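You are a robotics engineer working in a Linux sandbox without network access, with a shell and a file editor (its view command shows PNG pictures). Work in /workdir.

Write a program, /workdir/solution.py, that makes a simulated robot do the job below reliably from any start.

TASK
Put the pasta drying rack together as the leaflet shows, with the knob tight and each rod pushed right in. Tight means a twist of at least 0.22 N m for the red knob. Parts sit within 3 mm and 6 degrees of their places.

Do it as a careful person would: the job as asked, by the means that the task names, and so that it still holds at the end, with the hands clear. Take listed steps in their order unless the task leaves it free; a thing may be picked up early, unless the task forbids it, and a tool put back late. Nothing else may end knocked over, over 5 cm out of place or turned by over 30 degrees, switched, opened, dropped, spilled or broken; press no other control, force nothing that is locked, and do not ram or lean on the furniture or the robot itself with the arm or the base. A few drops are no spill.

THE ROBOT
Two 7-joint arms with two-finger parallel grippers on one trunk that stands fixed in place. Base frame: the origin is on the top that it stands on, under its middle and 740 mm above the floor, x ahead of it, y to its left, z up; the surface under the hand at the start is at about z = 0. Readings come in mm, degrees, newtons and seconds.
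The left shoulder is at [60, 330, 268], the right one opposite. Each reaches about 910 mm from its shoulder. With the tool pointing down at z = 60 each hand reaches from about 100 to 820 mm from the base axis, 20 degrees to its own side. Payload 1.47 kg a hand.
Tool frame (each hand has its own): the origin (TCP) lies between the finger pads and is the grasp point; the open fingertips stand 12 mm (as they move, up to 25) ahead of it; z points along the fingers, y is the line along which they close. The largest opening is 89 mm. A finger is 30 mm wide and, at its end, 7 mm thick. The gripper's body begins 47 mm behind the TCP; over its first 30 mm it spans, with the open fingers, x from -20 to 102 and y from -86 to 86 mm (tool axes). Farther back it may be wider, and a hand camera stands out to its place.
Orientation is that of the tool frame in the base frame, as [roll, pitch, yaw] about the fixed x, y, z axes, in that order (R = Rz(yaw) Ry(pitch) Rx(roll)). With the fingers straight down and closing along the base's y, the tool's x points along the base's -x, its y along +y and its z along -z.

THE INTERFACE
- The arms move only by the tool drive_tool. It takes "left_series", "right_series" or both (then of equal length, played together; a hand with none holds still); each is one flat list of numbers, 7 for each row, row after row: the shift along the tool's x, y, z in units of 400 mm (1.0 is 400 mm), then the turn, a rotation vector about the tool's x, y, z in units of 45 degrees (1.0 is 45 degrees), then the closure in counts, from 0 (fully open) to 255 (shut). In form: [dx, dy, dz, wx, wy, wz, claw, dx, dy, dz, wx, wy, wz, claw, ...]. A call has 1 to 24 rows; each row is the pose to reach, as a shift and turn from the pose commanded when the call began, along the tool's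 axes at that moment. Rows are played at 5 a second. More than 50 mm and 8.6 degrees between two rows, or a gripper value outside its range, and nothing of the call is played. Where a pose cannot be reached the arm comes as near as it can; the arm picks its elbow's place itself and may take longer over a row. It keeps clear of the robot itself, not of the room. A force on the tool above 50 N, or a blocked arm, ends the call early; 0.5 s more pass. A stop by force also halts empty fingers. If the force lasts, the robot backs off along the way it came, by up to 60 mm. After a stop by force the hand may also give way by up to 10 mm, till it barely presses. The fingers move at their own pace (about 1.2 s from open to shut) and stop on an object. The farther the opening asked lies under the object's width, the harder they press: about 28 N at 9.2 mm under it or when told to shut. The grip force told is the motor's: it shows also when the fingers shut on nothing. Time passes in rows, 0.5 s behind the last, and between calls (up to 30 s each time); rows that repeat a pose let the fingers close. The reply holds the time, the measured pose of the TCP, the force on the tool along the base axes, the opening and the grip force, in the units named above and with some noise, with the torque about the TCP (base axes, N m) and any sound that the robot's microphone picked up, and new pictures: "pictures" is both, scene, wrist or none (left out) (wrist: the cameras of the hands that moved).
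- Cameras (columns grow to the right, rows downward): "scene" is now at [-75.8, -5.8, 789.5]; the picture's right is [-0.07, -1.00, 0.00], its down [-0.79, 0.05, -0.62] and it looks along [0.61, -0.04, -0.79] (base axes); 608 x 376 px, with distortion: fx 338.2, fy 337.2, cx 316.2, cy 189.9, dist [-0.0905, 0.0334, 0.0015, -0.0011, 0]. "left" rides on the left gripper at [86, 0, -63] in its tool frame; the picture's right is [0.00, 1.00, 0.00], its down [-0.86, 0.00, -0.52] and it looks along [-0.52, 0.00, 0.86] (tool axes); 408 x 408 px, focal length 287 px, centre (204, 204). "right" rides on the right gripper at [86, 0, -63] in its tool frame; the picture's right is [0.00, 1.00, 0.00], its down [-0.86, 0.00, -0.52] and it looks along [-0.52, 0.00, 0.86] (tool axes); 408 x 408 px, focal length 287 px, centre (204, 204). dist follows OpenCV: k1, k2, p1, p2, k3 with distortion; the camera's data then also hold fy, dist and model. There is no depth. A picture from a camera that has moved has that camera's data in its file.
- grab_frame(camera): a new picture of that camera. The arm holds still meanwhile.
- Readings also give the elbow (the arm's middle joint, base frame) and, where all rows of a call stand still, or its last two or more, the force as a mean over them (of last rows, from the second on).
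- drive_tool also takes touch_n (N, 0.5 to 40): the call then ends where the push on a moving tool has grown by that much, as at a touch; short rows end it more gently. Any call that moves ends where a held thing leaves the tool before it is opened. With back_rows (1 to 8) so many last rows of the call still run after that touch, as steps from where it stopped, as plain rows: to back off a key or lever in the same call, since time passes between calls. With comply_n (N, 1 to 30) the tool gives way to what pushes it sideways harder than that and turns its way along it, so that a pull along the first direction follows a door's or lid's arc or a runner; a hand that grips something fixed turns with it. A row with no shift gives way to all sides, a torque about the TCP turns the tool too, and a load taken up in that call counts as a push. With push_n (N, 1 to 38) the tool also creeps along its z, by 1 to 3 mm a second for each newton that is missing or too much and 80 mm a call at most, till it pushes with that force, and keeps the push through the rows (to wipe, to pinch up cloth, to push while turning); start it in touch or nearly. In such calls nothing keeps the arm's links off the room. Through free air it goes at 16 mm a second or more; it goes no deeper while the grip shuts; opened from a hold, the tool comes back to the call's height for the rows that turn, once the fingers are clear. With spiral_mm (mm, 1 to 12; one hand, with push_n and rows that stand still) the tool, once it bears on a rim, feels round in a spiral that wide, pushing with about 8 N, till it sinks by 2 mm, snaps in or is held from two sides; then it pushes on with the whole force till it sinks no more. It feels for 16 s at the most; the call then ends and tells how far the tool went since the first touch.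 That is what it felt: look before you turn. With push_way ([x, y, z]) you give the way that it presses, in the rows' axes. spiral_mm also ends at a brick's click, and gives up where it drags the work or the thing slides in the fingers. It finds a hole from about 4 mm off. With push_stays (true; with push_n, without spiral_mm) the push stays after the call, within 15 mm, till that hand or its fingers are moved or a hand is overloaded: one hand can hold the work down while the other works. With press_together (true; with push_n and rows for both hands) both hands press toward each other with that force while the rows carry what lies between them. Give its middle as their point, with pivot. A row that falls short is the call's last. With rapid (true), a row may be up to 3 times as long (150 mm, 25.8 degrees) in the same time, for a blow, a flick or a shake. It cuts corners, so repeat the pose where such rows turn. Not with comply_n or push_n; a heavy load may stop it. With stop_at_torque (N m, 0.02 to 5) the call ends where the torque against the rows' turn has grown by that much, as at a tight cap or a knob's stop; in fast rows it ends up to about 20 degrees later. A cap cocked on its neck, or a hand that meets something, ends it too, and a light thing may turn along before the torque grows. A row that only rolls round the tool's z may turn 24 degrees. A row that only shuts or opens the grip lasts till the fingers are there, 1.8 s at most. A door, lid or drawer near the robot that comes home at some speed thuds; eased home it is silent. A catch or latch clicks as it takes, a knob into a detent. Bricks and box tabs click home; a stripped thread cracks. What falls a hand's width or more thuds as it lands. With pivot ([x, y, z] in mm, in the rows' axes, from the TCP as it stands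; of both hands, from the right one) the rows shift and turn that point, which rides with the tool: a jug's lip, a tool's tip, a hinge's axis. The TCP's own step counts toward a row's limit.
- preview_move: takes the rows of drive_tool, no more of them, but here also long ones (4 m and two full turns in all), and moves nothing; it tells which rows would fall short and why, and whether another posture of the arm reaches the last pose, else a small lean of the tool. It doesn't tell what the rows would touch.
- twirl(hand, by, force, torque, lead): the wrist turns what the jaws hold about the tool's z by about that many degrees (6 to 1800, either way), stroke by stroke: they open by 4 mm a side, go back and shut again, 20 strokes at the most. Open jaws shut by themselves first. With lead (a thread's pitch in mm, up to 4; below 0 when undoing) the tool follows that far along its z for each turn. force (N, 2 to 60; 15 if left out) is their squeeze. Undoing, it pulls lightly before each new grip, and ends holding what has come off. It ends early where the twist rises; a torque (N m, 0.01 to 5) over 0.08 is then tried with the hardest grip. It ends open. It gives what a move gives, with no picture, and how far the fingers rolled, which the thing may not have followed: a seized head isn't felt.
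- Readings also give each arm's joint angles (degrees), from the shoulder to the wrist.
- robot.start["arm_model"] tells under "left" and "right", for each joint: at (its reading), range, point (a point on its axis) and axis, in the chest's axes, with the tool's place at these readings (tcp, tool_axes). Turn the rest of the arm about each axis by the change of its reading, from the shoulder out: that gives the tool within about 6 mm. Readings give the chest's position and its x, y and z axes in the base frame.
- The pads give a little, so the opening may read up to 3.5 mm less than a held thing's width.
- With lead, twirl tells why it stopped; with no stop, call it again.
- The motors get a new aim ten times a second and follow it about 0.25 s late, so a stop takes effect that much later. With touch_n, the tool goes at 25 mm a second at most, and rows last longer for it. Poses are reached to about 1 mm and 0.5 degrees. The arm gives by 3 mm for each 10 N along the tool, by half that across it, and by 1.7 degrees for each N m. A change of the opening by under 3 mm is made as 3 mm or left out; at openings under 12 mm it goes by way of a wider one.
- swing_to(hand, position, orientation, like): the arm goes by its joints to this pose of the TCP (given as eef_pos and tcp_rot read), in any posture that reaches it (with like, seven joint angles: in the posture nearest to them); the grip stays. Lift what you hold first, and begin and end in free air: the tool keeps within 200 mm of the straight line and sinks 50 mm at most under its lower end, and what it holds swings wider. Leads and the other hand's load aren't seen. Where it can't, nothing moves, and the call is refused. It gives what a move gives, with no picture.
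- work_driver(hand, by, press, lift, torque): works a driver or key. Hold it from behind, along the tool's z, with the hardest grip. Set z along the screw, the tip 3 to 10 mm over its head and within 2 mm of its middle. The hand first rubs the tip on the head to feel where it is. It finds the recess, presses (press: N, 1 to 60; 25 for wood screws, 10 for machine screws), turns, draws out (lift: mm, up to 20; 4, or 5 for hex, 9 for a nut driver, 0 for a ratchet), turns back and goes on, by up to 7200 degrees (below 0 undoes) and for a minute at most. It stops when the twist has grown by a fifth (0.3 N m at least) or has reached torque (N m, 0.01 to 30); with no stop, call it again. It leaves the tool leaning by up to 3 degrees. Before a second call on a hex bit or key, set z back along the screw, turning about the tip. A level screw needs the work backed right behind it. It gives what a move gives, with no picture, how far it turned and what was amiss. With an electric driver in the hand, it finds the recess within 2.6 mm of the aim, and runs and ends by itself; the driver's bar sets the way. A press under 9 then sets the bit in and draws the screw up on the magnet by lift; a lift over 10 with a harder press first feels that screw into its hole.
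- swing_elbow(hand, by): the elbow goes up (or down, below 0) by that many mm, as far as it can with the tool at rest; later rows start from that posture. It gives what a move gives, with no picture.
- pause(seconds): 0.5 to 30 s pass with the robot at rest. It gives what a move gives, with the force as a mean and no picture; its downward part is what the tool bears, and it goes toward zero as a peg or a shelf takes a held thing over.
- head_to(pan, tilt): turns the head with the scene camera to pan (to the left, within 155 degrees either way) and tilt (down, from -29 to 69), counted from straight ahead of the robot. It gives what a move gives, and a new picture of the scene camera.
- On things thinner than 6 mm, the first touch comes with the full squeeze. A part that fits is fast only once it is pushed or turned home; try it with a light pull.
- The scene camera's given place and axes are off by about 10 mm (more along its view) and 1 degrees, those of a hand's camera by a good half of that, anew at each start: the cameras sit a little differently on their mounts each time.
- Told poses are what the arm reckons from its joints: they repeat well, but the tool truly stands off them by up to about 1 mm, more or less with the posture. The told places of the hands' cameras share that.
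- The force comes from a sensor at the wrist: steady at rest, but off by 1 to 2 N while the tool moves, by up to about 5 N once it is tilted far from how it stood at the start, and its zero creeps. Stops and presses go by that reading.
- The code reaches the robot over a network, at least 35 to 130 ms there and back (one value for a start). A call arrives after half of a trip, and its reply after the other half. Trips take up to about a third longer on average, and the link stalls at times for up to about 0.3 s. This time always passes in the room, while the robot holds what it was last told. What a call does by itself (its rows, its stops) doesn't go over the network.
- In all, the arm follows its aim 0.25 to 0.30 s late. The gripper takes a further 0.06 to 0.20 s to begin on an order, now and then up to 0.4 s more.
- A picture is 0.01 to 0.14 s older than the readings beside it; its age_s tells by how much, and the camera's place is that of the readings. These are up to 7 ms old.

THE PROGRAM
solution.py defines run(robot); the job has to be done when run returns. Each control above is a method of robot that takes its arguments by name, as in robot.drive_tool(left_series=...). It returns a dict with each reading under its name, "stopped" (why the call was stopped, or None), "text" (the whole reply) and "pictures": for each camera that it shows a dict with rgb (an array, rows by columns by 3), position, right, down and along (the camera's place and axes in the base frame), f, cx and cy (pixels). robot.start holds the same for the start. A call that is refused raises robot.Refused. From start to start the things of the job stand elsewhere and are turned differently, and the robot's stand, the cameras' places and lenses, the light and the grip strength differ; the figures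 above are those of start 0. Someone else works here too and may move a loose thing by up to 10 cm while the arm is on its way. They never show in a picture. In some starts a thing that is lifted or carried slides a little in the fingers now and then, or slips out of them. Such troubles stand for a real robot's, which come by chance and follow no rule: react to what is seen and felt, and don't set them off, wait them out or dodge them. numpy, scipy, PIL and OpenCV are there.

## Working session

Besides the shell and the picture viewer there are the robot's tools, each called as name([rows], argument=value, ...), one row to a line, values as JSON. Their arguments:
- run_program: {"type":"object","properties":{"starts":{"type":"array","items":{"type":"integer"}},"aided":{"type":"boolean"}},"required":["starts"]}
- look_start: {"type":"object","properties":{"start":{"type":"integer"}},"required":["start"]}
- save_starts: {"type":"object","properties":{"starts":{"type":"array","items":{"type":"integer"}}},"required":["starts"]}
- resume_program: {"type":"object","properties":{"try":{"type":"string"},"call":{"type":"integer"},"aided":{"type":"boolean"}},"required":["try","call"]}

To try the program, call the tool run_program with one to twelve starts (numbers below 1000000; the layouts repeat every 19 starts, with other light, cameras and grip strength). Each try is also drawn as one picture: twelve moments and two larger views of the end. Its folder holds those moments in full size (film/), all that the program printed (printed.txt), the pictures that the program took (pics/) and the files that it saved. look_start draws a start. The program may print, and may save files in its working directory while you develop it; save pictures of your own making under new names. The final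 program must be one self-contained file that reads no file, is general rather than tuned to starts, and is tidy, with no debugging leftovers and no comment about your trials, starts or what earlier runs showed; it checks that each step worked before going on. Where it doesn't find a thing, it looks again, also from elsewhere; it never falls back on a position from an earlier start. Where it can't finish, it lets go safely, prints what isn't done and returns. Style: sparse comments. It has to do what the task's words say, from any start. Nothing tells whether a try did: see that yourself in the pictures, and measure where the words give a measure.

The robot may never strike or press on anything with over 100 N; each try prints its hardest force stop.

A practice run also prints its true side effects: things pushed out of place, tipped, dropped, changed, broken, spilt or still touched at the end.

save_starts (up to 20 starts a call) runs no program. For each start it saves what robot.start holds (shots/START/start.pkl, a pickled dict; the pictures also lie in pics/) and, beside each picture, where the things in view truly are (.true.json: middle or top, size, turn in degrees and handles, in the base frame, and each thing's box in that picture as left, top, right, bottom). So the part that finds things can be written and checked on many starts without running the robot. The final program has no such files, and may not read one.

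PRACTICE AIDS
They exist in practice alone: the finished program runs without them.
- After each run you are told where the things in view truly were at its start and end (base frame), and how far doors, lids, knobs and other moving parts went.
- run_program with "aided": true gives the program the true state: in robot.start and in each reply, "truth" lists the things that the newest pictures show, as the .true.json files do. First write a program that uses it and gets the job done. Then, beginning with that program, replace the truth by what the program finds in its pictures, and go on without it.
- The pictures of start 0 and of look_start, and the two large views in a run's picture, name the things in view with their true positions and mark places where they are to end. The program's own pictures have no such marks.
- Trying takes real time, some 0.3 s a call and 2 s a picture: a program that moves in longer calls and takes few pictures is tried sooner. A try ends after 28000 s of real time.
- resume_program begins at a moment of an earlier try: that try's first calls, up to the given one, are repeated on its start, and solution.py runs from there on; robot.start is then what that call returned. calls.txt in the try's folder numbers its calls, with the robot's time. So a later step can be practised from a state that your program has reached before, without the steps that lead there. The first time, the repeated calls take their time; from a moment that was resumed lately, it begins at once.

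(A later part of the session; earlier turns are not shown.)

```bash
cd /workdir; cat src/b_shapes.py; cat dev/rec.py dev/lib.py
```

```text
# ---------------------------------------------------------------- the parts' shapes

TRAY_Z, TRAY_HALF = 10.0, (165.0, 175.0)
FOOT_H, POST_SEAT, POST_SHOULDER, SHAFT_TOP, STUD_TOP = 24.0, 23.0, 160.0, 251.3, 267.5
HUB_R, HUB_H, BORE_Z, BORE_DEPTH, COLLAR_H, WASHER_H, ROD_HALF = 36.0, 38.0, 13.7, 22.0, 16.0, 2.5, 75.0
FIRST_BORE = {'pale hub': 0, 'dark hub': 45}
ROD_ROW = 38.0 * (np.arange(8) - 3.5)
KNOB_HEAD = [(10.5, 9.5), (16, 15.5), (17, 25), (13.5, 30), (6, 32)]


class Shape:
    """Edges to look for, convex solids that hide things, and surface points to keep clear of."""

    def __init__(self):
        self.edges, self.drums, self.rounds, self.solids, self.skin = [], [], [], [], []

    def line(self, a, b, weight=1.0, spacing=4.0):
        a, b = np.array(a, float), np.array(b, float)
        n = max(3, round(np.linalg.norm(b - a) / spacing))
        along = ((np.arange(n) + 1) / (n + 1))[:, None]
        self.edges.append((a + along * (b - a), np.tile(unit(b - a), (n, 1)), np.full(n, weight)))

    def loop(self, corners, weight=1.0, spacing=4.0):
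        for a, b in zip(np.roll(corners, 1, 0), corners):
            self.line(a, b, weight, spacing)

    def square(self, half, z, weight=1.0):
        self.loop([(half, half, z), (-half, half, z), (-half, -half, z), (half, -half, z)], weight, 2.4)

    def ring(self, radius, T, weight=1.0, n=32):
        out = circle(n)
        self.edges.append((apply(T, out * radius), np.cross(EZ, out) @ T[:3, :3].T, np.full(n, weight)))

    def prism(self, outline, y0, y1, spacing=5.0):
        """A convex outline in x and z, drawn out along y."""
        outline = np.array(outline, float)
        sides = np.roll(outline, -1, 0) - outline
        normals = np.c_[sides[:, 1], -sides[:, 0]] / np.linalg.norm(sides, axis=1)[:, None]
        normals *= np.sign(((outline - outline.mean(0)) * normals).sum(1))[:, None]
        faces = np.c_[normals[:, 0], np.zeros(len(sides)), normals[:, 1], (normals * outline).sum(1)]
        self.solids.append(np.r_[faces, [[0, 1, 0, y1], [0, -1, 0, -y0]]])
        for corner, side in zip(outline, sides):
            for x, z in np.linspace(corner, corner + side, int(np.linalg.norm(side) / spacing) + 1, False):
                self.skin += [(x, y, z) for y in np.linspace(y0, y1, int((y1 - y0) / spacing) + 2)]

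    def box(self, xs, ys, zs):
        self.prism([(xs[0], zs[0]), (xs[1], zs[0]), (xs[1], zs[1]), (xs[0], zs[1])], *ys)

    def drum(self, radius, z0, z1, weight=1.0, top=None):
        """A cylinder, or a cone if its top radius differs."""
        top = radius if top is None else top
        slope = (top - radius) / (z1 - z0)
        faces = np.c_[circle(16)[:, :2], np.full(16, -slope), np.full(16, 0.985 * radius - slope * z0)]
        self.solids.append(np.r_[faces / np.hypot(1, slope), [[0, 0, 1, z1], [0, 0, -1, -z0]]])
        for r, z in np.linspace((radius, z0), (top, z1), int((z1 - z0) / 6) + 2):
            self.skin += list(circle(int(r) + 3) * r + z * EZ)
        for r in np.arange(top - 6, 0, -6):
            self.skin += list(circle(int(r) + 3) * r + z1 * EZ)
        if weight:
            self.drums.append((radius, z0, z1, weight))

    def rounded(self, profile, n):
        """A smooth convex body of revolution: only its outline shows."""
        self.rounds.append((np.concatenate([circle(40) * r + z * EZ for r, z in profile]), n))
        for (r0, z0), (r1, z1) in zip(profile, profile[1:]):
            self.drum(r0, z0, z1, 0, r1)

    def samples(self, eye):
        """Points, directions, weights and edge numbers of all edges, as seen from the eye."""
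        edges = list(self.edges)
        for radius, z0, z1, weight in self.drums:
            reach = np.hypot(*eye[:2])
            if reach > radius:
                z = np.linspace(z0, z1, max(3, round((z1 - z0) / 4)) + 2)[1:-1]
                for sign in (1, -1):
                    a = np.arctan2(eye[1], eye[0]) + sign * np.arccos(radius / reach)
                    points = np.c_[np.tile([radius * np.cos(a), radius * np.sin(a)], (len(z), 1)), z]
                    edges.append((points, np.tile(EZ, (len(z), 1)), np.full(len(z), weight)))
        edges += [outline(points, eye, n) for points, n in self.rounds]
        number = np.concatenate([np.full(len(e[2]), k) for k, e in enumerate(edges)])
        return (*(np.concatenate(column) for column in zip(*edges)), number)

    def hides(self, points, eye, shrink=0.35):
        hidden = np.zeros(len(points), bool)
        for faces in self.solids:
            a = points @ faces[:, :3].T - faces[:, 3] + shrink
            b = faces[:, :3] @ eye - faces[:, 3] + shrink
            cross = a / (a - b + 1e-12)
            enter = np.where(a > 0, np.where(b > 0, 2, cross), 0).max(1)
            hidden |= enter < np.where((a <= 0) & (b > 0), cross, 1).min(1)
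        return hidden

    def done(self):
        self.skin = np.array(self.skin)
        self.middle = (self.skin.min(0) + self.skin.max(0)) / 2
        self.radius = np.linalg.norm(self.skin - self.middle, axis=1).max()
        return self


def circle(n):
    a = np.arange(n) * 2 * np.pi / n
    return np.c_[np.cos(a), np.sin(a), np.zeros(n)]


def outline(points, eye, n):
    """Evenly spread samples of a convex body's outline."""
    rays = points - eye
    rays /= np.linalg.norm(rays, axis=1)[:, None]
    flat = rays @ np.linalg.svd(rays.mean(0)[None])[2].T
    flat = flat[:, 1:] / np.abs(flat[:, :1])
    hull = cv2.convexHull(1e3 * flat.astype(np.float32), returnPoints=False)[:, 0]
    hull = np.r_[hull, hull[0]]
    length = np.r_[0, np.cumsum(np.minimum(np.linalg.norm(np.diff(flat[hull], axis=0), axis=1), 0.4))]
    at = (np.arange(n) + 0.5) * length[-1] / n
    k = np.searchsorted(length, at) - 1
    a, b = points[hull[k]], points[hull[k + 1]]
    share = ((at - length[k]) / (length[k + 1] - length[k]))[:, None]
    return a + share * (b - a), (b - a) / np.linalg.norm(b - a, axis=1)[:, None], np.ones(n)


def foot_shape(notch_up):
    s = Shape()
    notch = [(23, 24), (23, 12), (-23, 12), (-23, 24)] if notch_up else []
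    arch = [] if notch_up else [(-23, 0), (-23, 12), (23, 12), (23, 0)]
    side = [(-110, 0), *arch, (110, 0), (110, 14), (85, 24), *notch, (-85, 24), (-110, 14)]
    for (x0, z0), (x1, z1) in zip(np.roll(side, 1, 0), side):
        for y in (-22, 22):
            s.line((x0, y, z0), (x1, y, z1), 0.3 if z0 == z1 == 0 else 1.0, 6)
        s.line((x1, -22, z1), (x1, 22, z1), 0.3 if z1 == 0 or abs(x1) == 85 else 1.0, 5)
    s.square(8.22, 12 if notch_up else 24)
    for k in (1, -1):
        s.prism([(23 * k, 0), (110 * k, 0), (110 * k, 14), (85 * k, 24), (23 * k, 24)], -22, 22)
    s.box((-25, 25), (-22, 22), (0, 12) if notch_up else (12, 24))
    return s.done()


def post_shape():
    s = Shape()
    for z0, z1, end in ((0, POST_SEAT, 0), (POST_SHOULDER, SHAFT_TOP, SHAFT_TOP)):
        for x, y in ((1, 1), (-1, 1), (-1, -1), (1, -1)):
            s.line((7.6 * x, 7.6 * y, z0), (7.6 * x, 7.6 * y, z1))
        s.square(7.6, end)
    s.box((-7.6, 7.6), (-7.6, 7.6), (0, SHAFT_TOP))
    s.ring(16, shift(z=POST_SEAT))
    s.ring(16, shift(z=POST_SHOULDER))
    s.drum(16, POST_SEAT, POST_SEAT + 9)
    s.drum(16, POST_SEAT + 8, POST_SEAT + 18, 0, 13)
    s.drum(13.1, POST_SEAT + 17, POST_SHOULDER - 17)
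    s.drum(13, POST_SHOULDER - 18, POST_SHOULDER - 8, 0, 16)
    s.drum(16, POST_SHOULDER - 9, POST_SHOULDER)
    s.drum(3.5, SHAFT_TOP - 1, STUD_TOP - 1)
    s.ring(2.6, shift(z=STUD_TOP), 0.5, 12)
    return s.done()


def hub_shape(first_bore):
    s = Shape()
    s.ring(HUB_R, shift(), 0.4, 48)
    s.ring(HUB_R, shift(z=25.9), 1.0, 48)
    s.ring(17, shift(z=25.9), 0.3)
    s.ring(17, shift(z=HUB_H))
    s.square(8.15, HUB_H)
    s.drum(HUB_R, 0, 25.9)
    s.drum(17, 25, HUB_H)
    for k in range(4):
        s.ring(5.15, turn(EZ, first_bore + 90 * k) @ shift(HUB_R - 0.2, 0, BORE_Z) @ turn(EY, 90), 1.0, 16)
    return s.done()


def collar_shape():
    s = Shape()
    s.ring(16.9, shift(), 0.5)
    s.ring(16.9, shift(z=COLLAR_H))
    s.square(8.3, COLLAR_H)
    s.square(8.3, 0)
    s.drum(16.9, 0, COLLAR_H)
    return s.done()


def washer_shape():
    s = Shape()
    for z in (0, WASHER_H):
        s.ring(17, shift(z=z), 1.0 if z else 0.5, 40)
        s.ring(4.1, shift(z=z), 1.0, 16)
    s.drum(17, 0, WASHER_H, 0)
    return s.done()


def knob_shape():
    s = Shape()
    s.ring(11.2, shift(), 1.0, 24)
    s.drum(11, 0, 7)
    s.drum(10, 6, 11, 0)
    s.rounded(KNOB_HEAD, 48)
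    return s.done()


def rod_shape():
    s = Shape()
    s.rounded([(3.5, -ROD_HALF), (5, 2.5 - ROD_HALF), (5, ROD_HALF - 2.5), (3.5, ROD_HALF)], 80)
    return s.done()


def row_shape():
    """The eight rods side by side on their two rails."""
    s = Shape()
    for y in ROD_ROW:
        s.loop([(-ROD_HALF, y - 5, 27), (ROD_HALF, y - 5, 27), (ROD_HALF, y + 5, 27), (-ROD_HALF, y + 5, 27)], 1.0, 12)
    for x in (-46, -38, 38, 46):
        for y in ROD_ROW[1:]:
            s.line((x, y - 30, 22), (x, y - 8, 22), 1.0, 12)
    s.box((-46, 46), (ROD_ROW[0], ROD_ROW[-1]), (TRAY_Z, 11))
    return s.done()


def tray_shape():
    s = Shape()
    x, y = TRAY_HALF
    for k in (1, -1):
        s.line((k * x, 12 - y, TRAY_Z), (k * x, y - 12, TRAY_Z), 1.0, 12)
        s.line((12 - x, k * y, TRAY_Z), (x - 12, k * y, TRAY_Z), 1.0, 12)
    s.prism([(-x, 0), (x, 0), (x, TRAY_Z), (-x, TRAY_Z)], -y, y, 8)
    return s.done()


def props_shape(places, half_width, half_length, height):
    """Blocks on a tray, at these places along x, that carry a part."""
    s = Shape()
    for x in places:
        s.box((x - half_width, x + half_width), (-half_length, half_length), (TRAY_Z, height))
    return s.done()


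def leaflet_shape():
    s = Shape()
    s.loop([(0, 210, 2), (0, -210, 2), (-153.5, -210, 267), (-153.5, 210, 267)], 1.0, 16)
    s.loop([(0, 210, 2), (-195, 210, 2), (-195, -210, 2), (0, -210, 2)], 1.0, 16)
    s.prism([(0, 1), (-153.5, 267), (-156, 265.5), (-3, 0)], -210, 210, 10)
    s.prism([(0, 0), (0, 2), (-195, 2), (-195, 0)], -210, 210, 30)
    return s.done()


def finger_tip(width):
    """How far the fingertips stand ahead of the TCP at this opening."""
    return float(np.interp(width, [0, 19, 37, 54, 72, 89], [24.6, 25.2, 24.7, 22.5, 18.6, 12.7]))


def finger_shape(width):
    s = Shape()
    tip = finger_tip(width)
    for half, inner, outer, back, front in ((16, 0, 7.5, 50, -0.3), (13, 4, 14.5, 50, 13), (16, 0, 24, 90, 44)):
        for k in (1, -1):
            ys = sorted([k * (width / 2 + inner), k * (width / 2 + outer)])
            s.prism([(-half, tip - back), (half, tip - back), (half, tip - front), (-half, tip - front)], *ys, 50)
    return s.done()


class Body:
    """A thing: T is its pose in the base frame, or in the tool frame of the hand that holds it.

    Once mounted, it moves with its `base`, in whose frame it stands at `place` and belongs at `seat`."""

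    def __init__(self, name, shape, T=None):
        self.name, self.shape, self.place = name, shape, T
        self.hand = self.base = self.seat = None

    @property
    def T(self):
        return self.place if self.base is None else self.base.T @ self.place

    @T.setter
    def T(self, T):
        self.place = T if self.base is None else inv(self.base.T) @ T

    def at(self, tools):
        return self.T if self.hand is None else tools[self.hand] @ self.T

    def mount(self, base, seat):
        T, self.base, self.seat = self.T, base, seat
        self.T = T



# ---- development recorder
import pickle as _pk, time as _time, base64 as _b64, zlib as _zl
np.set_printoptions(precision=2, suppress=True, linewidth=200)
def note(*a): print(f'[{_calls[0]} v{_count[0]}]', *a, file=open('notes.txt', 'a'))
_view = Cell.view
_count = [0]; _calls = [0]
def _rec_view(self, picture, hand=None):
    v = _view(self, picture, hand)
    v.number = _count[0]; _count[0] += 1
    _pk.dump(dict(picture=picture, hand=hand, state={k: x for k, x in self.state.items() if k not in ('pictures', 'text')}, mounts=dict(self.mounts),
                  bodies=[(b.name, b.T, b.hand) for b in self.bodies]), open(f'v{v.number:03d}.pkl', 'wb'))
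    return v
Cell.view = _rec_view
_call = Cell.call
def _rec_call(self, name, **k):
    _calls[0] += 1
    try: r = _call(self, name, **k)
    except self.robot.Refused as e:
        note('REFUSED', name, str(e)[:200]); raise
    for line in r['text'].splitlines():
        if 'sound' in line or 'heard' in line or (line.startswith('stopped') and 'as much as was asked' not in line): note('   !', name, line[:200])
    open('log.txt', 'a').write(f"{_calls[0]} {name} {({a: b for a, b in k.items() if 'series' not in a})} v{_count[0]}\n{r['text']}\n")
    return r
Cell.call = _rec_call
_PROPS = {'leaflet': leaflet_shape, 'tray': tray_shape, 'rails': lambda: props_shape((-42, 42), 4.5, 145, 29),
          'cradle': lambda: props_shape((50, 133), 6, 21, 38), 'pedestal': lambda: props_shape((0,), 6, 6, 18)}
def _plain(x): return isinstance(x, (int, float, str, bool, np.ndarray, type(None))) or isinstance(x, (list, tuple)) and not hasattr(x, '_fields') and all(map(_plain, x))
def checkpoint(job, name):
    d = dict(calls=_calls[0], mounts=job.mounts, claws={h: a.claw for h, a in job.arms.items()},
             state={k: x for k, x in job.state.items() if k not in ('pictures', 'text', 'truth')},
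             bodies=[(b.name, {k: x for k, x in vars(b).items() if _plain(x) and k not in ('rests', 'twins', 'grasps', 'flips')} | {'base': b.base and b.base.name}) for b in job.bodies],
             steps=[(s[0].__name__, *s[1:]) for s in job.done], filled={k: r.name for k, r in job.filled.items()})
    _pk.dump(d, open(f'cp_{name}.pkl', 'wb'))
def restore(cls, robot, d):
    class R:
        start = {**d['state'], **robot.start}
        def __getattr__(s, k): return getattr(robot, k)
    job = cls(R()); job.mounts = d['mounts']; _calls[0] = d['calls']
    for h, a in job.arms.items(): a.claw = d['claws'][h]
    old = {}
    for name, v in d['bodies']:
        b = job.parts.get(name) or (job.leaflet if name == 'leaflet' else Body(name, _PROPS[name]()))
        vars(b).update(v); job.bodies.append(b); b.base = job.parts.get(b.base)
        if 'T' in v: old[b] = vars(b).pop('T')
        if name == 'tray': job.trays.append(b)
    for b, T in old.items(): b.place = T if b.base is None else inv(old[b.base]) @ T
    if 'steps' in d:
        job.done = {(getattr(job, s[0]), *s[1:]) for s in d['steps']}; job.filled = {k: job.parts[n] for k, n in d['filled'].items()}
    else:
        job.done = {s for _, s in [p for p in job.pending() if 'pushing' not in p[0]][:d['extra'].get('done', 1)]}
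        job.filled = {k: r for k, (h, B) in enumerate(BORES) for r in job.rods if r.base is job.parts[h] and np.allclose(r.seat, B @ DROOP)}
    return job
_N = {'post': 'rack post', 'collar': 'red collar', 'washer': 'brass washer', 'knob': 'red knob'}
def truth_of(job, name):
    return [t for t in job.state.get('truth', []) if t['name'] == ('drying rod' if name.startswith('rod') else _N.get(name, name))]
def guarded(job, f):
    try: f()
    except Exception:
        checkpoint(job, 'crash'); raise

class _Enough(BaseException): pass
_t0 = _time.time()
def dev_job(job): return job if CP is None else restore(Builder, job.robot, CP)
def begin(job, name):
    n = len(job.done)
    note('==', n, name, f"t={job.state['t']:.0f} real={_time.time() - _t0:.0f} cpu={_time.process_time():.0f} rss={__import__('resource').getrusage(0).ru_maxrss >> 10}")
    if not job.dither: checkpoint(job, f'{n:02d}')
    if n >= LAST:
        job.clear_away = lambda: None
        raise _Enough
def mishap_note(job):
    import traceback, sys
    e = sys.exc_info()[1]
    note('MISHAP', repr(e), '|', job.state.get('stopped'), '|', ' < '.join(f.name for f in traceback.extract_tb(e.__traceback__)[::-1]))
    checkpoint(job, f'm{_calls[0]}')
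_run = run
def run(robot):
    try: _run(robot)
    except _Enough: pass
    except Exception:
        import traceback
        note(traceback.format_exc()); raise
"""from lib import *  : loads all of src into this namespace, with helpers for offline work"""
import glob, pickle, sys, json, time, os
for _f in sorted(glob.glob('/workdir/src/[a-y]_*.py')):
    exec(compile(open(_f).read(), _f, 'exec'))
np.set_printoptions(precision=2, suppress=True, linewidth=200)
note = print
class FakeRobot:
    class Refused(Exception): pass
    def __init__(s, start): s.start = start
def shot(i): return pickle.load(open(f'/workdir/shots/{i}/start.pkl', 'rb'))
def truth(i):
    seen = {}
    for c in ['scene', 'left', 'right']:
        for t in json.load(open(f'/workdir/shots/{i}/pics/000_{c}.true.json'))['things']: seen[(t['name'], tuple(t['centre']))] = t
    return list(seen.values())
def paint(view, bodies, scenery=(), sc=2, camera=None):
    im = cv2.resize(np.ascontiguousarray(view.rgb[..., ::-1]), None, fx=sc, fy=sc, interpolation=cv2.INTER_CUBIC)
    for k, b in enumerate(bodies):
        P = view.edges(b, scenery, camera)[0]
        for p in (view.project(P, camera)[0] + .5) * sc - .5: cv2.circle(im, tuple(np.round(p * 8).astype(int)), 8, [(0, 255, 0), (255, 255, 0), (255, 0, 255), (0, 255, 255)][k % 4], -1, cv2.LINE_AA, 3)
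    return im
def mosaic(ims, cols, out='/tmp/s.png'):
    h = max(i.shape[0] for i in ims); w = max(i.shape[1] for i in ims)
    W = np.zeros(((len(ims) + cols - 1) // cols * h, cols * w, 3), np.uint8)
    for k, im in enumerate(ims): W[k // cols * h:k // cols * h + im.shape[0], k % cols * w:k % cols * w + im.shape[1]] = im
    cv2.imwrite(out, W)
def rundir(i):
    return sorted(d for d in glob.glob(f'/workdir/runs/00[678]_start{i}'))[-1]
def load(d, numbers=None, cell=None, start=None):
    """views recorded in a run folder"""
    out = []
    for f in sorted(glob.glob(d + '/v*.pkl')):
        n = int(f[-7:-4])
        if numbers is not None and n not in numbers: continue
        r = pickle.load(open(f, 'rb'))
        if cell is None:
            cell = Cell(FakeRobot(shot(int(d.split('start')[-1].split('_')[0].strip('/')) % 19) if start is None else start))
        cell.state.update(r['state']); cell.mounts.update(r['mounts'])
        v = cell.view(r['picture'], r['hand']); v.rec = r; v.number = n; out.append(v)
    return cell, out
def bgr(v): return np.ascontiguousarray(v.rgb[..., ::-1])
def run_truth(vs):
    seen = {}
    for v in vs:
        for t in v.rec['state'].get('truth', []): seen[(t['name'], tuple(t['centre']))] = t
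    return list(seen.values())
def survey_data(i):
    c,vs=load(rundir(i)); m,T=pickle.load(open(f'/workdir/dev/cache/cal{i}.pkl','rb'))
    c.mounts.update(m)
    for v in vs[1:]: v.camera=v.tools[v.hand]@m[v.hand]
    return c,vs,T
def ortho(v,xs,ys,z):
    P=np.dstack([*np.meshgrid(xs,ys,indexing='ij'),np.full((len(xs),len(ys)),z)])
    uv,ins=v.project(P)
    return cv2.remap(bgr(v),uv.astype(np.float32),None,cv2.INTER_CUBIC)*ins[...,None].astype(np.uint8)
def job_from(path, cls=None, start=None):
    """an offline job from a checkpoint"""
    ns = globals()
    if 'restore' not in ns:
        src = open('/workdir/dev/rec.py').read()
        exec(src[src.index('_PROPS ='):src.index('class _Enough')], ns); ns['_calls'] = [0]
    d = pickle.load(open(path, 'rb'))
    n = int(path.split('start')[-1].split('/')[0].split('_')[0]) % 19
    return restore(cls or Builder, FakeRobot({**shot(n), **d['state']}), d)
```

```bash
cd /workdir; cat dev/rodtrace.py; df -h /workdir | tail -1; ls runs; grep -h "REFUSED" runs/035_start*/notes.txt | sed 's/^\[[^]]*\]//' | sort | uniq -c
```

```text
"""how far each mounted rod truly stands from the axis, view by view"""
import pickle,glob,sys,numpy as np
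d=glob.glob('/workdir/runs/'+sys.argv[1])[0]; last=None; axis=None
for f in sorted(glob.glob(d+'/v*.pkl')):
    r=pickle.load(open(f,'rb')); T=r['state'].get('truth',[])
    hubs={t['name']:t for t in T if 'hub' in t['name']}
    out=[]
    for t in T:
        if t['name']=='drying rod' and t['centre'][2]>150:
            h=hubs.get('pale hub' if t['centre'][2]<200 else 'dark hub')
            if h:
                v=np.subtract(t['centre'],h['centre'])[:2]
                if np.linalg.norm(v)<112: out.append((t['centre'][2]>200,round(np.degrees(np.arctan2(v[1],v[0]))/45)*45,round(np.linalg.norm(v)),t['tilt']))
    s=' '.join(f"{'U' if a else 'L'}{b}:{c}" for a,b,c,e in sorted(out))
    p=hubs.get('dark hub')
    if s and s!=last: print(f[-7:-4],r['state']['t'],p and (p['centre'],p['tilt'],p['yaw']),s); last=s
/dev/vda        252G  3.4G   78G   5% /
002_start0
003_start0
004_start2
005_start2
006_start1
006_start13
007_start0
007_start10
007_start11
007_start12
007_start2
007_start3
007_start4
007_start5
007_start6
007_start7
007_start8
007_start9
008_start14
008_start15
008_start16
008_start17
008_start18
009_start13
009_start2
009_start9
010_start2
011_start2
012_start2
013_start2
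014_start2
015_start2
016_start2
017_start2
018_start2
019_start2
020_start2
021_start2
022_start2
023_start2
024_start2
025_start2
026_start2
027_start11
027_start2
028_start11
029_start11
030_start2
031_start2
032_start2
033_start0
034_start0
034_start11
034_start13
034_start9
035_start19
035_start20
035_start22
035_start23
035_start24
035_start25
035_start26
035_start27
     24  REFUSED swing_to it found no way there; nothing moved
```

```bash
cd /workdir; grep -n "putting in rod 2" -A 16 runs/035_start23/notes.txt | cut -c1-230; grep -n "putting in rod 6" -A 16 runs/035_start23/notes.txt | cut -c1-230
```

```text
129:[344 v96] == 11 putting in rod 2 t=777 real=1729 cpu=145 rss=274
130-[349 v97] take rod 2: left cost 3.9 w10 tilt 20 seen 0.87 [ 0.87  2.7   0.68 -0.6   0.01  0.28]
131-[354 v98]  width 10.1 in hand 0.70 0.70 [-0.46  0.87  1.04 -0.8   1.22 -0.21]
132-[356 v98] REFUSED swing_to it found no way there; nothing moved
133-[360 v98]  watch (180, 120, 85, 0) blur 0.23
134-[362 v100]  width 10.1 in hand 0.74 0.69 [ 0.06 -0.09 -0.85  0.05 -0.68  0.14]
135-[362 v100]    0.70/452: notc 0.77 arch 0.75 post 0.78 pale 0.61 dark 0.71 coll 0.65 wash 0.74 knob 0.61 rod  0.74 [-0.06  0.35  0.   -0.04 -0.14  0.22] [ 0.18 -0.1  -0.2   0.1  -0.16 -0.  ]
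136-[365 v100]  team [ 0.32 -0.83 -0.46] aide [ 0.13  0.41 -0.91] -107
137-[366 v101]    0.69/731: notc 0.85 arch 0.72 post 0.68 pale 0.61 dark 0.75 coll 0.65 wash 0.72 knob 0.53 [ 0.56 -0.52 -0.14  0.11  0.01  0.2 ]
138-[369 v101]  hold None 34.0 [ 0.6  0.3 -0.3]
139-[371 v103]  width 9.5 in hand 0.76 0.71 [-0.18  0.13 -0.   -0.15  0.24  0.05]
140-[371 v103]    0.69/804: notc 0.83 arch 0.75 post 0.69 pale 0.63 dark 0.72 coll 0.65 wash 0.75 knob 0.47 rod  0.76 [-0.21 -0.35 -0.17  0.05  0.02 -0.14] [ 0.15 -0.09  0.17  0.07 -0.12  0.06]
141-[374 v105]    0.69/819: notc 0.81 arch 0.72 post 0.71 pale 0.63 dark 0.73 coll 0.63 wash 0.76 knob 0.49 rod  0.73 [-0.34  0.38 -0.04  0.04  0.    0.24] [ 0.08 -0.04  0.08  0.05  0.03  0.02]
142-[379 v105]  in True [-0.88 -0.03  0.34] [-0.3 -2.5  1.4]
143-[383 v107]    0.67/554: notc 0.81 arch 0.71 post 0.64 pale 0.63 dark 0.73 coll 0.37 wash 0.71 knob 0.38 rod  0.60 [ 0.18  0.65 -0.12 -0.05 -0.01 -0.09] [ 0.68 -0.82 -0.05 -0.07  0.05  0.46]
144-[385 v107]  sits [ 2.06  0.97  1.22 -0.13  1.97 -0.12]
145-[385 v107] == 12 putting in rod 3 t=848 real=1908 cpu=161 rss=274
193:[499 v140] == 15 putting in rod 6 t=1059 real=2407 cpu=212 rss=274
194-[504 v141] take rod 6: left cost 6.0 w10 tilt 1 seen 0.86 [-0.08  1.13  0.12 -0.64  0.01  0.28]
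195-[509 v142]  width 9.5 in hand 0.72 0.67 [-0.2   0.48  0.28 -0.37  0.22 -0.05]
196-[512 v142] REFUSED swing_to it found no way there; nothing moved
197-[512 v142] MISHAP Failed('the left arm finds no way') | None | follow < team_up < insert < fit_rod < build
198:[512 v142] == 15 putting in rod 6 t=1094 real=2470 cpu=231 rss=274
199-[517 v144]    0.73/970: notc 0.82 arch 0.74 post 0.66 pale 0.70 dark 0.82 coll 0.54 wash 0.65 knob 0.57 [ 0.77  0.74 -0.69 -0.17 -0.11  0.03]
200-[519 v144] REFUSED swing_to it found no way there; nothing moved
201-[520 v144] REFUSED swing_to it found no way there; nothing moved
202-[524 v144]  watch (180, 180, 50, 0) blur 0.27
203-[526 v146]  width 9.5 in hand 0.71 0.65 [ 0.37  0.12 -0.4  -0.05  0.   -0.09]
204-[526 v146]    0.69/627: notc 0.77 arch 0.74 post 0.55 pale 0.68 dark 0.72 coll 0.00 wash 0.64 knob 0.57 rod  0.69 [-0.39  0.37  0.18 -0.18  0.11  0.99] [-0.06  0.06 -0.43 -0.04 -0.1  -0.08]
205-[531 v146]  team [ 0.51 -0.02 -0.86] aide [-0.4   0.12 -0.91] 163
206-[532 v147]    0.69/544: notc 0.76 arch 0.73 post 0.56 pale 0.68 dark 0.75 coll 0.00 wash 0.66 knob 0.59 [-0.54  0.4  -0.62  0.03 -0.11  0.29]
207-[534 v147]  hold None 33.7 [ 2.   1.1 -0.6]
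208-[536 v149]  width 9.5 in hand 0.72 0.67 [-0.34  0.24  0.79 -0.2   0.13 -0.02]
209-[536 v149]    0.67/766: notc 0.74 arch 0.71 post 0.57 pale 0.68 dark 0.73 coll 0.00 wash 0.64 knob 0.54 rod  0.73 [-0.06 -0.4   0.13  0.07  0.01 -0.99] [ 0.21 -0.17 -0.49  0.11 -0.19  0.08]
210-[539 v151]    0.68/769: notc 0.77 arch 0.71 post 0.58 pale 0.68 dark 0.73 coll 0.00 wash 0.64 knob 0.55 rod  0.76 [-0.47 -0.01 -0.05  0.02 -0.04  0.64] [ 0.12 -0.14 -0.09  0.1  -0.13  0.01]
211-[544 v151]  in True [-0.12 -0.38  0.17] [-0.5 -1.5  0.1]
212-[548 v153]    0.65/435: notc 0.82 arch 0.66 post 0.36 pale 0.61 dark 0.67 coll 0.00 wash 0.36 knob 0.61 rod  0.73 [-0.19  0.91  0.4  -0.09 -0.01 -1.36] [-0.36  0.3  -1.5   0.14 -0.02 -0.64]
213-[550 v153]  sits [ 3.31  0.74  0.63  0.03  2.06 -0.06]
214-[550 v153] == 16 putting in rod 7 t=1169 real=2632 cpu=251 rss=274
```

```bash
cd /workdir; for s in 19 22 23 24 27; do python3 dev/rodtrace.py 035_start$s | tail -2 | cut -c1-200; done; cat dev/t_sw.py | head -40; cat dev/replay.py | head -60
```

```text
180 1255.2 ([480.0, 36.0, 234.0], 0, 135.0) L-135:90 L-45:89 L45:90 L135:90 U-180:90 U-90:92 U0:90 U90:89
182 1291.6 ([480.0, 36.0, 234.0], 0, 135.0) L-135:90 L-45:90 L45:90 L135:90 U-180:90 U-90:91 U0:90 U90:89
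202 1419.8 ([485.0, 34.0, 234.0], 0, 139.0) L-135:90 L-45:90 L45:90 L135:91 U-180:90 U-90:90 U0:89 U90:90
204 1426.4 ([484.0, 34.0, 234.0], 0, 139.0) L-135:89 L-45:90 L45:90 L135:90 U-180:89 U-90:89 U0:90 U90:90
177 1322.6 ([473.0, -41.0, 234.0], 0, 133.0) L-135:90 L-45:90 L45:90 L135:90 U-90:89 U0:90 U90:89 U180:89
179 1333.6 ([474.0, -42.0, 234.0], 0, 133.0) L-135:89 L-45:89 L45:90 L135:91 U-90:89 U0:89 U90:90 U180:90
172 1255.2 ([511.0, 17.0, 234.0], 0, 137.0) L-135:89 L-45:93 L45:91 L135:91 U-180:90 U-90:89 U0:90 U90:90
174 1293.2 ([511.0, 17.0, 234.0], 0, 137.0) L-135:89 L-45:91 L45:91 L135:90 U-180:90 U-90:89 U0:90 U90:90
164 1199.3 ([520.0, -82.0, 234.0], 0, 134.0) L-135:89 L-45:90 L45:90 L135:90 U-90:90 U90:90 U180:90
168 1218.6 ([519.0, -81.0, 234.0], 0, 134.0) L-135:90 L-45:91 L45:90 L135:89 U-180:90 U-90:90 U0:90 U90:89
from lib import *
import re
def states(d):
    txt=open(d+'/log.txt').read(); out={}
    for m in re.finditer(r'^(\d+) (\w+) (\{.*?\}) v(\d+)\n(.*?)(?=^\d+ \w+ \{|\Z)',txt,re.S|re.M):
        f=dict(re.findall(r'^([\w ,]+): (.*)$',m[5],re.M)); s={}
        for k,v in f.items():
            try: s[k]=eval(v)
            except Exception: s[k]=v
        out[int(m[1])]=(m[2],eval(m[3]),s)
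    return out
if __name__=='__main__':
    d='/workdir/runs/035_start20'
    S=states(d); job=job_from(d+'/cp_16.pkl'); job.state.update(S[585][2]); arm=job.arms['left']
    a,b=np.array(S[585][2]['left_joint angles']),np.array(S[586][2]['left_joint angles'])
    print(a,b,S[586][1]); print(S[586][2])
    q=np.linspace(a,b,25); room=arm.room(floor=TRAY_Z)
    print(room(q))
    print(arm.chain.tcp(q)[:,:3,3])
    for r in job.filled.values(): print(r.name, apply(r.T,[(0,0,-75),(0,0,75)]).ravel())
"""replays the survey of a run offline: memory and time"""
from lib import *
import lib, resource
d = sys.argv[1]; n = [0]
recs = lambda k: pickle.load(open(f'{d}/v{k:03d}.pkl', 'rb'))
class R:
    class Refused(Exception): pass
    start = {**shot(int(d.split('start')[-1]) % 19), **recs(0)['state']}
    def next(s, camera):
        r = recs(n[0]); n[0] += 1; return {**r['state'], 'pictures': {camera: r['picture']}}
    def head_to(s, **k): return s.next('scene')
    def grab_frame(s, camera): return s.next(camera)
Arm.follow = lambda self, o: o[0]
Arm.make_room = lambda *a: None
lib.note = lambda *a: print(f'{time.process_time():.0f}s {resource.getrusage(0).ru_maxrss >> 10}MB', *a)
lib.note('start'); job = Builder(R()); lib.note('built'); job.survey()
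```

```bash
cd /workdir; grep -n "== 13 " -A 45 runs/035_start25/notes.txt | cut -c1-220 | head -75
```

```text
156:[407 v117] == 13 putting in rod 4 t=862 real=2036 cpu=181 rss=253
157-[410 v118] take rod 4: left cost 3.2 w10 tilt 20 seen 0.91 [-0.99  1.26  0.43 -0.4  -0.   -0.15]
158-[415 v119]  width 10.0 in hand 0.71 0.66 [ 0.1   0.58  0.28 -0.62 -0.04  0.07]
159-[420 v119]  watch (180, 80, 12, 180) blur 0.25
160-[422 v121]  width 10.0 in hand 0.69 0.64 [ 0.2   0.33 -0.86 -0.27 -0.48 -0.25]
161-[422 v121]    0.51/359: notc 0.78 arch 0.79 post 0.72 pale 0.36 dark 0.22 coll 0.00 wash 0.29 knob 0.19 rod  0.67 [ 0.59 -0.72  0.    0.32 -0.34 -0.77] [ 0.11  0.22  0.01 -0.19 -0.17 -0.13]
162-[425 v121]  team [-0.32 -0.82 -0.47] aide [ 0.18  0.68 -0.71] -105
163-[426 v122]    0.58/587: notc 0.73 arch 0.79 post 0.63 pale 0.64 dark 0.53 coll 0.41 wash 0.66 knob 0.40 [-0.2   0.57  0.3   0.    0.56  0.77]
164-[428 v122]  hold None 33.6 [-0.5  0.  -0.7]
165-[430 v124]  width 10.0 in hand 0.63 0.59 [-0.14 -0.25  0.09  0.17  0.35  0.18]
166-[430 v124]    0.57/608: notc 0.77 arch 0.77 post 0.72 pale 0.65 dark 0.47 coll 0.54 wash 0.45 knob 0.31 rod  0.65 [ 0.15  0.42 -0.54 -0.15 -0.33  0.81] [ 0.04  0.34 -0.2  -0.29 -0.25 -0.24]
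167-[433 v126]    0.58/661: notc 0.78 arch 0.78 post 0.75 pale 0.63 dark 0.48 coll 0.53 wash 0.45 knob 0.37 rod  0.63 [ 0.65  0.09 -0.16  0.    0.15 -0.11] [-0.02  0.07 -0.13 -0.01  0.04 -0.2 ]
168-[436 v128]    0.66/644: notc 0.78 arch 0.74 post 0.75 pale 0.74 dark 0.65 coll 0.55 wash 0.56 knob 0.44 rod  0.58 [ 0.87 -0.2   0.04 -0.01  0.19 -0.59] [-0.08  0.3   0.15 -0.17 -0.17 -0.35]
169-[438 v128]   dab [-2.45  3.7   0.14] [-0.4 -0.4 -0.3]
170-[442 v128]   dab [-5.79  4.28 -0.09] [-0.6 -0.6 -0.4]
171-[449 v128]   dab [-7.03  6.56 -1.94] [-0.2 -0.2 -0.5]
172-[453 v128]  in False [-0.95 -2.01 -9.59] [ 1.2 -2.2  0. ]
173-[457 v130]    0.27/467: notc 0.53 arch 0.61 post 0.09 pale 0.11 dark 0.14 coll 0.05 wash 0.47 knob 0.24 rod  0.33 [-0.6   1.14  0.28 -0.56 -0.08 -0.43] [-0.05 -0.3  -0.59 -0.4  -0.4  -0.69]
174-[457 v130] MISHAP Failed('the rack is not where it was') | None | measure < insert < fit_rod < build
175:[457 v130] == 13 putting in rod 4 t=946 real=2281 cpu=198 rss=253
176-[466 v132]    0.31/891: notc 0.36 arch 0.43 post 0.47 pale 0.21 dark 0.23 coll 0.30 wash 0.30 knob 0.19 [-1.2  -0.7  -0.51  0.2   0.09  0.72]
177-[472 v134] find notched foot at [479.12  33.42   0.  ] 0.87 [471.51  40.95   0.5 ] [-0. -0.  1.]
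178-[476 v136]    0.73/910: notc 0.85 arch 0.83 post 0.75 pale 0.75 dark 0.68 coll 0.63 wash 0.68 knob 0.55 [ 0.34 -1.08  0.32  0.1  -0.2   0.14]
179-[476 v136]  sits [ 3.8   1.26 10.27  1.15  1.84 -0.27]
180-[476 v136] == 14 putting in rod 5 t=984 real=2328 cpu=202 rss=253
181-[479 v137] take rod 5: left cost 1.4 w10 tilt 0 seen 0.90 [-0.75  1.18  0.31 -1.18 -0.01 -0.23]
182-[484 v138]  width 9.6 in hand 0.77 0.72 [ 0.52  0.53 -0.49 -0.64  0.69  0.77]
183-[489 v138]  watch (180, 60, 70, 0) blur 0.28
184-[491 v140]  width 9.6 in hand 0.77 0.72 [ 0.3  -0.03 -0.66 -0.    0.18  0.09]
185-[491 v140]    0.70/398: notc 0.85 arch 0.85 post 0.34 pale 0.71 dark 0.71 coll 0.45 wash 0.74 knob 0.47 rod  0.76 [ 0.03  0.24 -0.12  0.15  0.27  0.18] [-0.13  0.15  0.32 -0.1   0.03 -0.02]
186-[495 v140]  team [-0.01 -0.01 -1.  ] aide [-0.5   0.5  -0.71] -44
187-[496 v141]    0.65/574: notc 0.49 arch 0.00 post 0.47 pale 0.75 dark 0.69 coll 0.57 wash 0.71 knob 0.47 [ 0.67 -0.02  0.01 -0.19  0.19 -0.15]
188-[498 v141]  hold None 33.6 [-0.3  0.7 -1.1]
189-[500 v143]  width 9.6 in hand 0.74 0.69 [-0.29  0.33  1.03 -0.28 -0.12 -0.  ]
190-[500 v143]    0.67/686: notc 0.82 arch 0.86 post 0.30 pale 0.75 dark 0.66 coll 0.59 wash 0.67 knob 0.50 rod  0.77 [-1.41 -0.34  0.15  0.21 -0.36  0.31] [-0.1  -0.27 -0.07  0.26 -0.07  0.02]
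191-[503 v145]  width 9.6 in hand 0.74 0.69 [ 0.15  0.24  0.04 -0.2   0.07 -0.03]
192-[503 v145]    0.68/695: notc 0.85 arch 0.82 post 0.38 pale 0.75 dark 0.67 coll 0.60 wash 0.67 knob 0.51 rod  0.75 [ 0.33 -0.06  0.06  0.03  0.    0.  ] [-0.01 -0.3  -0.29  0.24 -0.2   0.04]
193-[507 v145]  in True [ 0.27 -0.24  0.97] [-0.9  0.7 -0.6]
194-[511 v147]    0.70/562: notc 0.84 arch 0.81 post 0.68 pale 0.79 dark 0.67 coll 0.56 wash 0.64 knob 0.47 rod  0.85 [-0.14 -0.01  0.26 -0.05 -0.03 -0.54] [ 0.02 -1.19 -0.94 -0.28  0.01  0.33]
195-[513 v147]  sits [ 3.11  0.3   0.31 -0.5   2.26 -0.01]
196-[513 v147] == 15 putting in rod 6 t=1047 real=2485 cpu=219 rss=253
197-[517 v148] take rod 6: left cost 4.7 w10 tilt 1 seen 0.89 [-1.14  0.63  0.31 -1.    0.   -0.22]
198-[522 v149]  width 9.6 in hand 0.71 0.66 [ 0.51  0.61 -0.24 -0.68  0.07  0.67]
199-[529 v149]  watch (180, 240, 12, 0) blur 0.22
200-[531 v151]  width 9.6 in hand 0.80 0.75 [ 0.13  0.06  0.26 -0.04  0.8   0.03]
201-[531 v151]    0.66/291: notc 0.65 arch 0.81 post 0.74 pale 0.00 dark 0.82 coll 0.00 wash 0.18 knob 0.19 rod  0.80 [ 0.29  0.38  0.34  0.2   0.   -1.73] [ 0.26  0.51  0.11 -0.38  0.02 -0.14]
202-[534 v151]  team [ 0.87  0.02 -0.49] aide [-0.5   0.5  -0.71] -44
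203-[535 v152]    0.69/439: notc 0.63 arch 0.76 post 0.23 pale 0.76 dark 0.77 coll 0.49 wash 0.55 knob 0.62 [ 1.11  0.15 -0.63 -0.42  0.42  1.92]
204-[537 v152]  hold None 33.2 [-0.3  0.2 -1.3]
205-[539 v154]  width 9.6 in hand 0.80 0.75 [-0.24 -0.38 -0.08  0.3   0.    0.12]
206-[539 v154]    0.70/575: notc 0.67 arch 0.81 post 0.82 pale 0.73 dark 0.69 coll 0.51 wash 0.50 knob 0.65 rod  0.82 [ 0.21  0.24  0.59  0.27 -0.1   0.33] [ 0.48  0.51 -0.53 -0.36 -0.04 -0.13]
207-[542 v156]  width 9.6 in hand 0.79 0.71 [-0.   -0.38 -0.11  0.32  0.07  0.11]
208-[542 v156]    0.68/570: notc 0.67 arch 0.81 post 0.71 pale 0.74 dark 0.66 coll 0.50 wash 0.50 knob 0.64 rod  0.78 [-0.34 -0.43 -0.24  0.1  -0.07  2.45] [-0.07  0.17 -0.01 -0.11 -0.2  -0.05]
209-[545 v158]  width 9.6 in hand 0.79 0.73 [-0.38 -0.42  0.32  0.36  0.16  0.09]
210-[545 v158]    0.68/567: notc 0.70 arch 0.78 post 0.76 pale 0.74 dark 0.67 coll 0.50 wash 0.48 knob 0.63 rod  0.82 [ 0.08  0.42  0.27 -0.03  0.02  0.08] [ 0.45  0.39 -0.54 -0.26 -0.11 -0.08]
211-[551 v158]   dab [-0.51  1.15  0.6 ] [-0.9 -1.4  0.2]
212-[554 v158]   dab [ 0.27  2.66 -0.15] [-0.6 -0.4 -0.1]
213-[557 v158]   dab [-1.61  4.25 -0.77] [-0.8 -0.9 -0.4]
214-[563 v158]   dab [0.68 7.77 2.61] [-0.5 -1.  -0.4]
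215-[566 v158]   dab [-1.23  9.15 -1.59] [-0.1 -1.3 -0.3]
216-[574 v158]  in True [-3.39  0.65  9.74] [-0.4 -0.7 -0.9]
217-[575 v158]    ! drive_tool heard: thud
218-[578 v160]    0.29/524: notc 0.65 arch 0.70 post 0.21 pale 0.14 dark 0.14 coll 0.03 wash 0.20 knob 0.33 rod  0.15 [1.34 0.77 0.74 0.07 0.06 0.49] [ 0.22 -1.36 -0.33 -0.53 -0.1   0.58]
219-[578 v160] MISHAP Failed('the rack is not where it was') | None | measure < insert < fit_rod < build
220-[578 v160] == 15 putting in rod 6 t=1149 real=2741 cpu=240 rss=253
```

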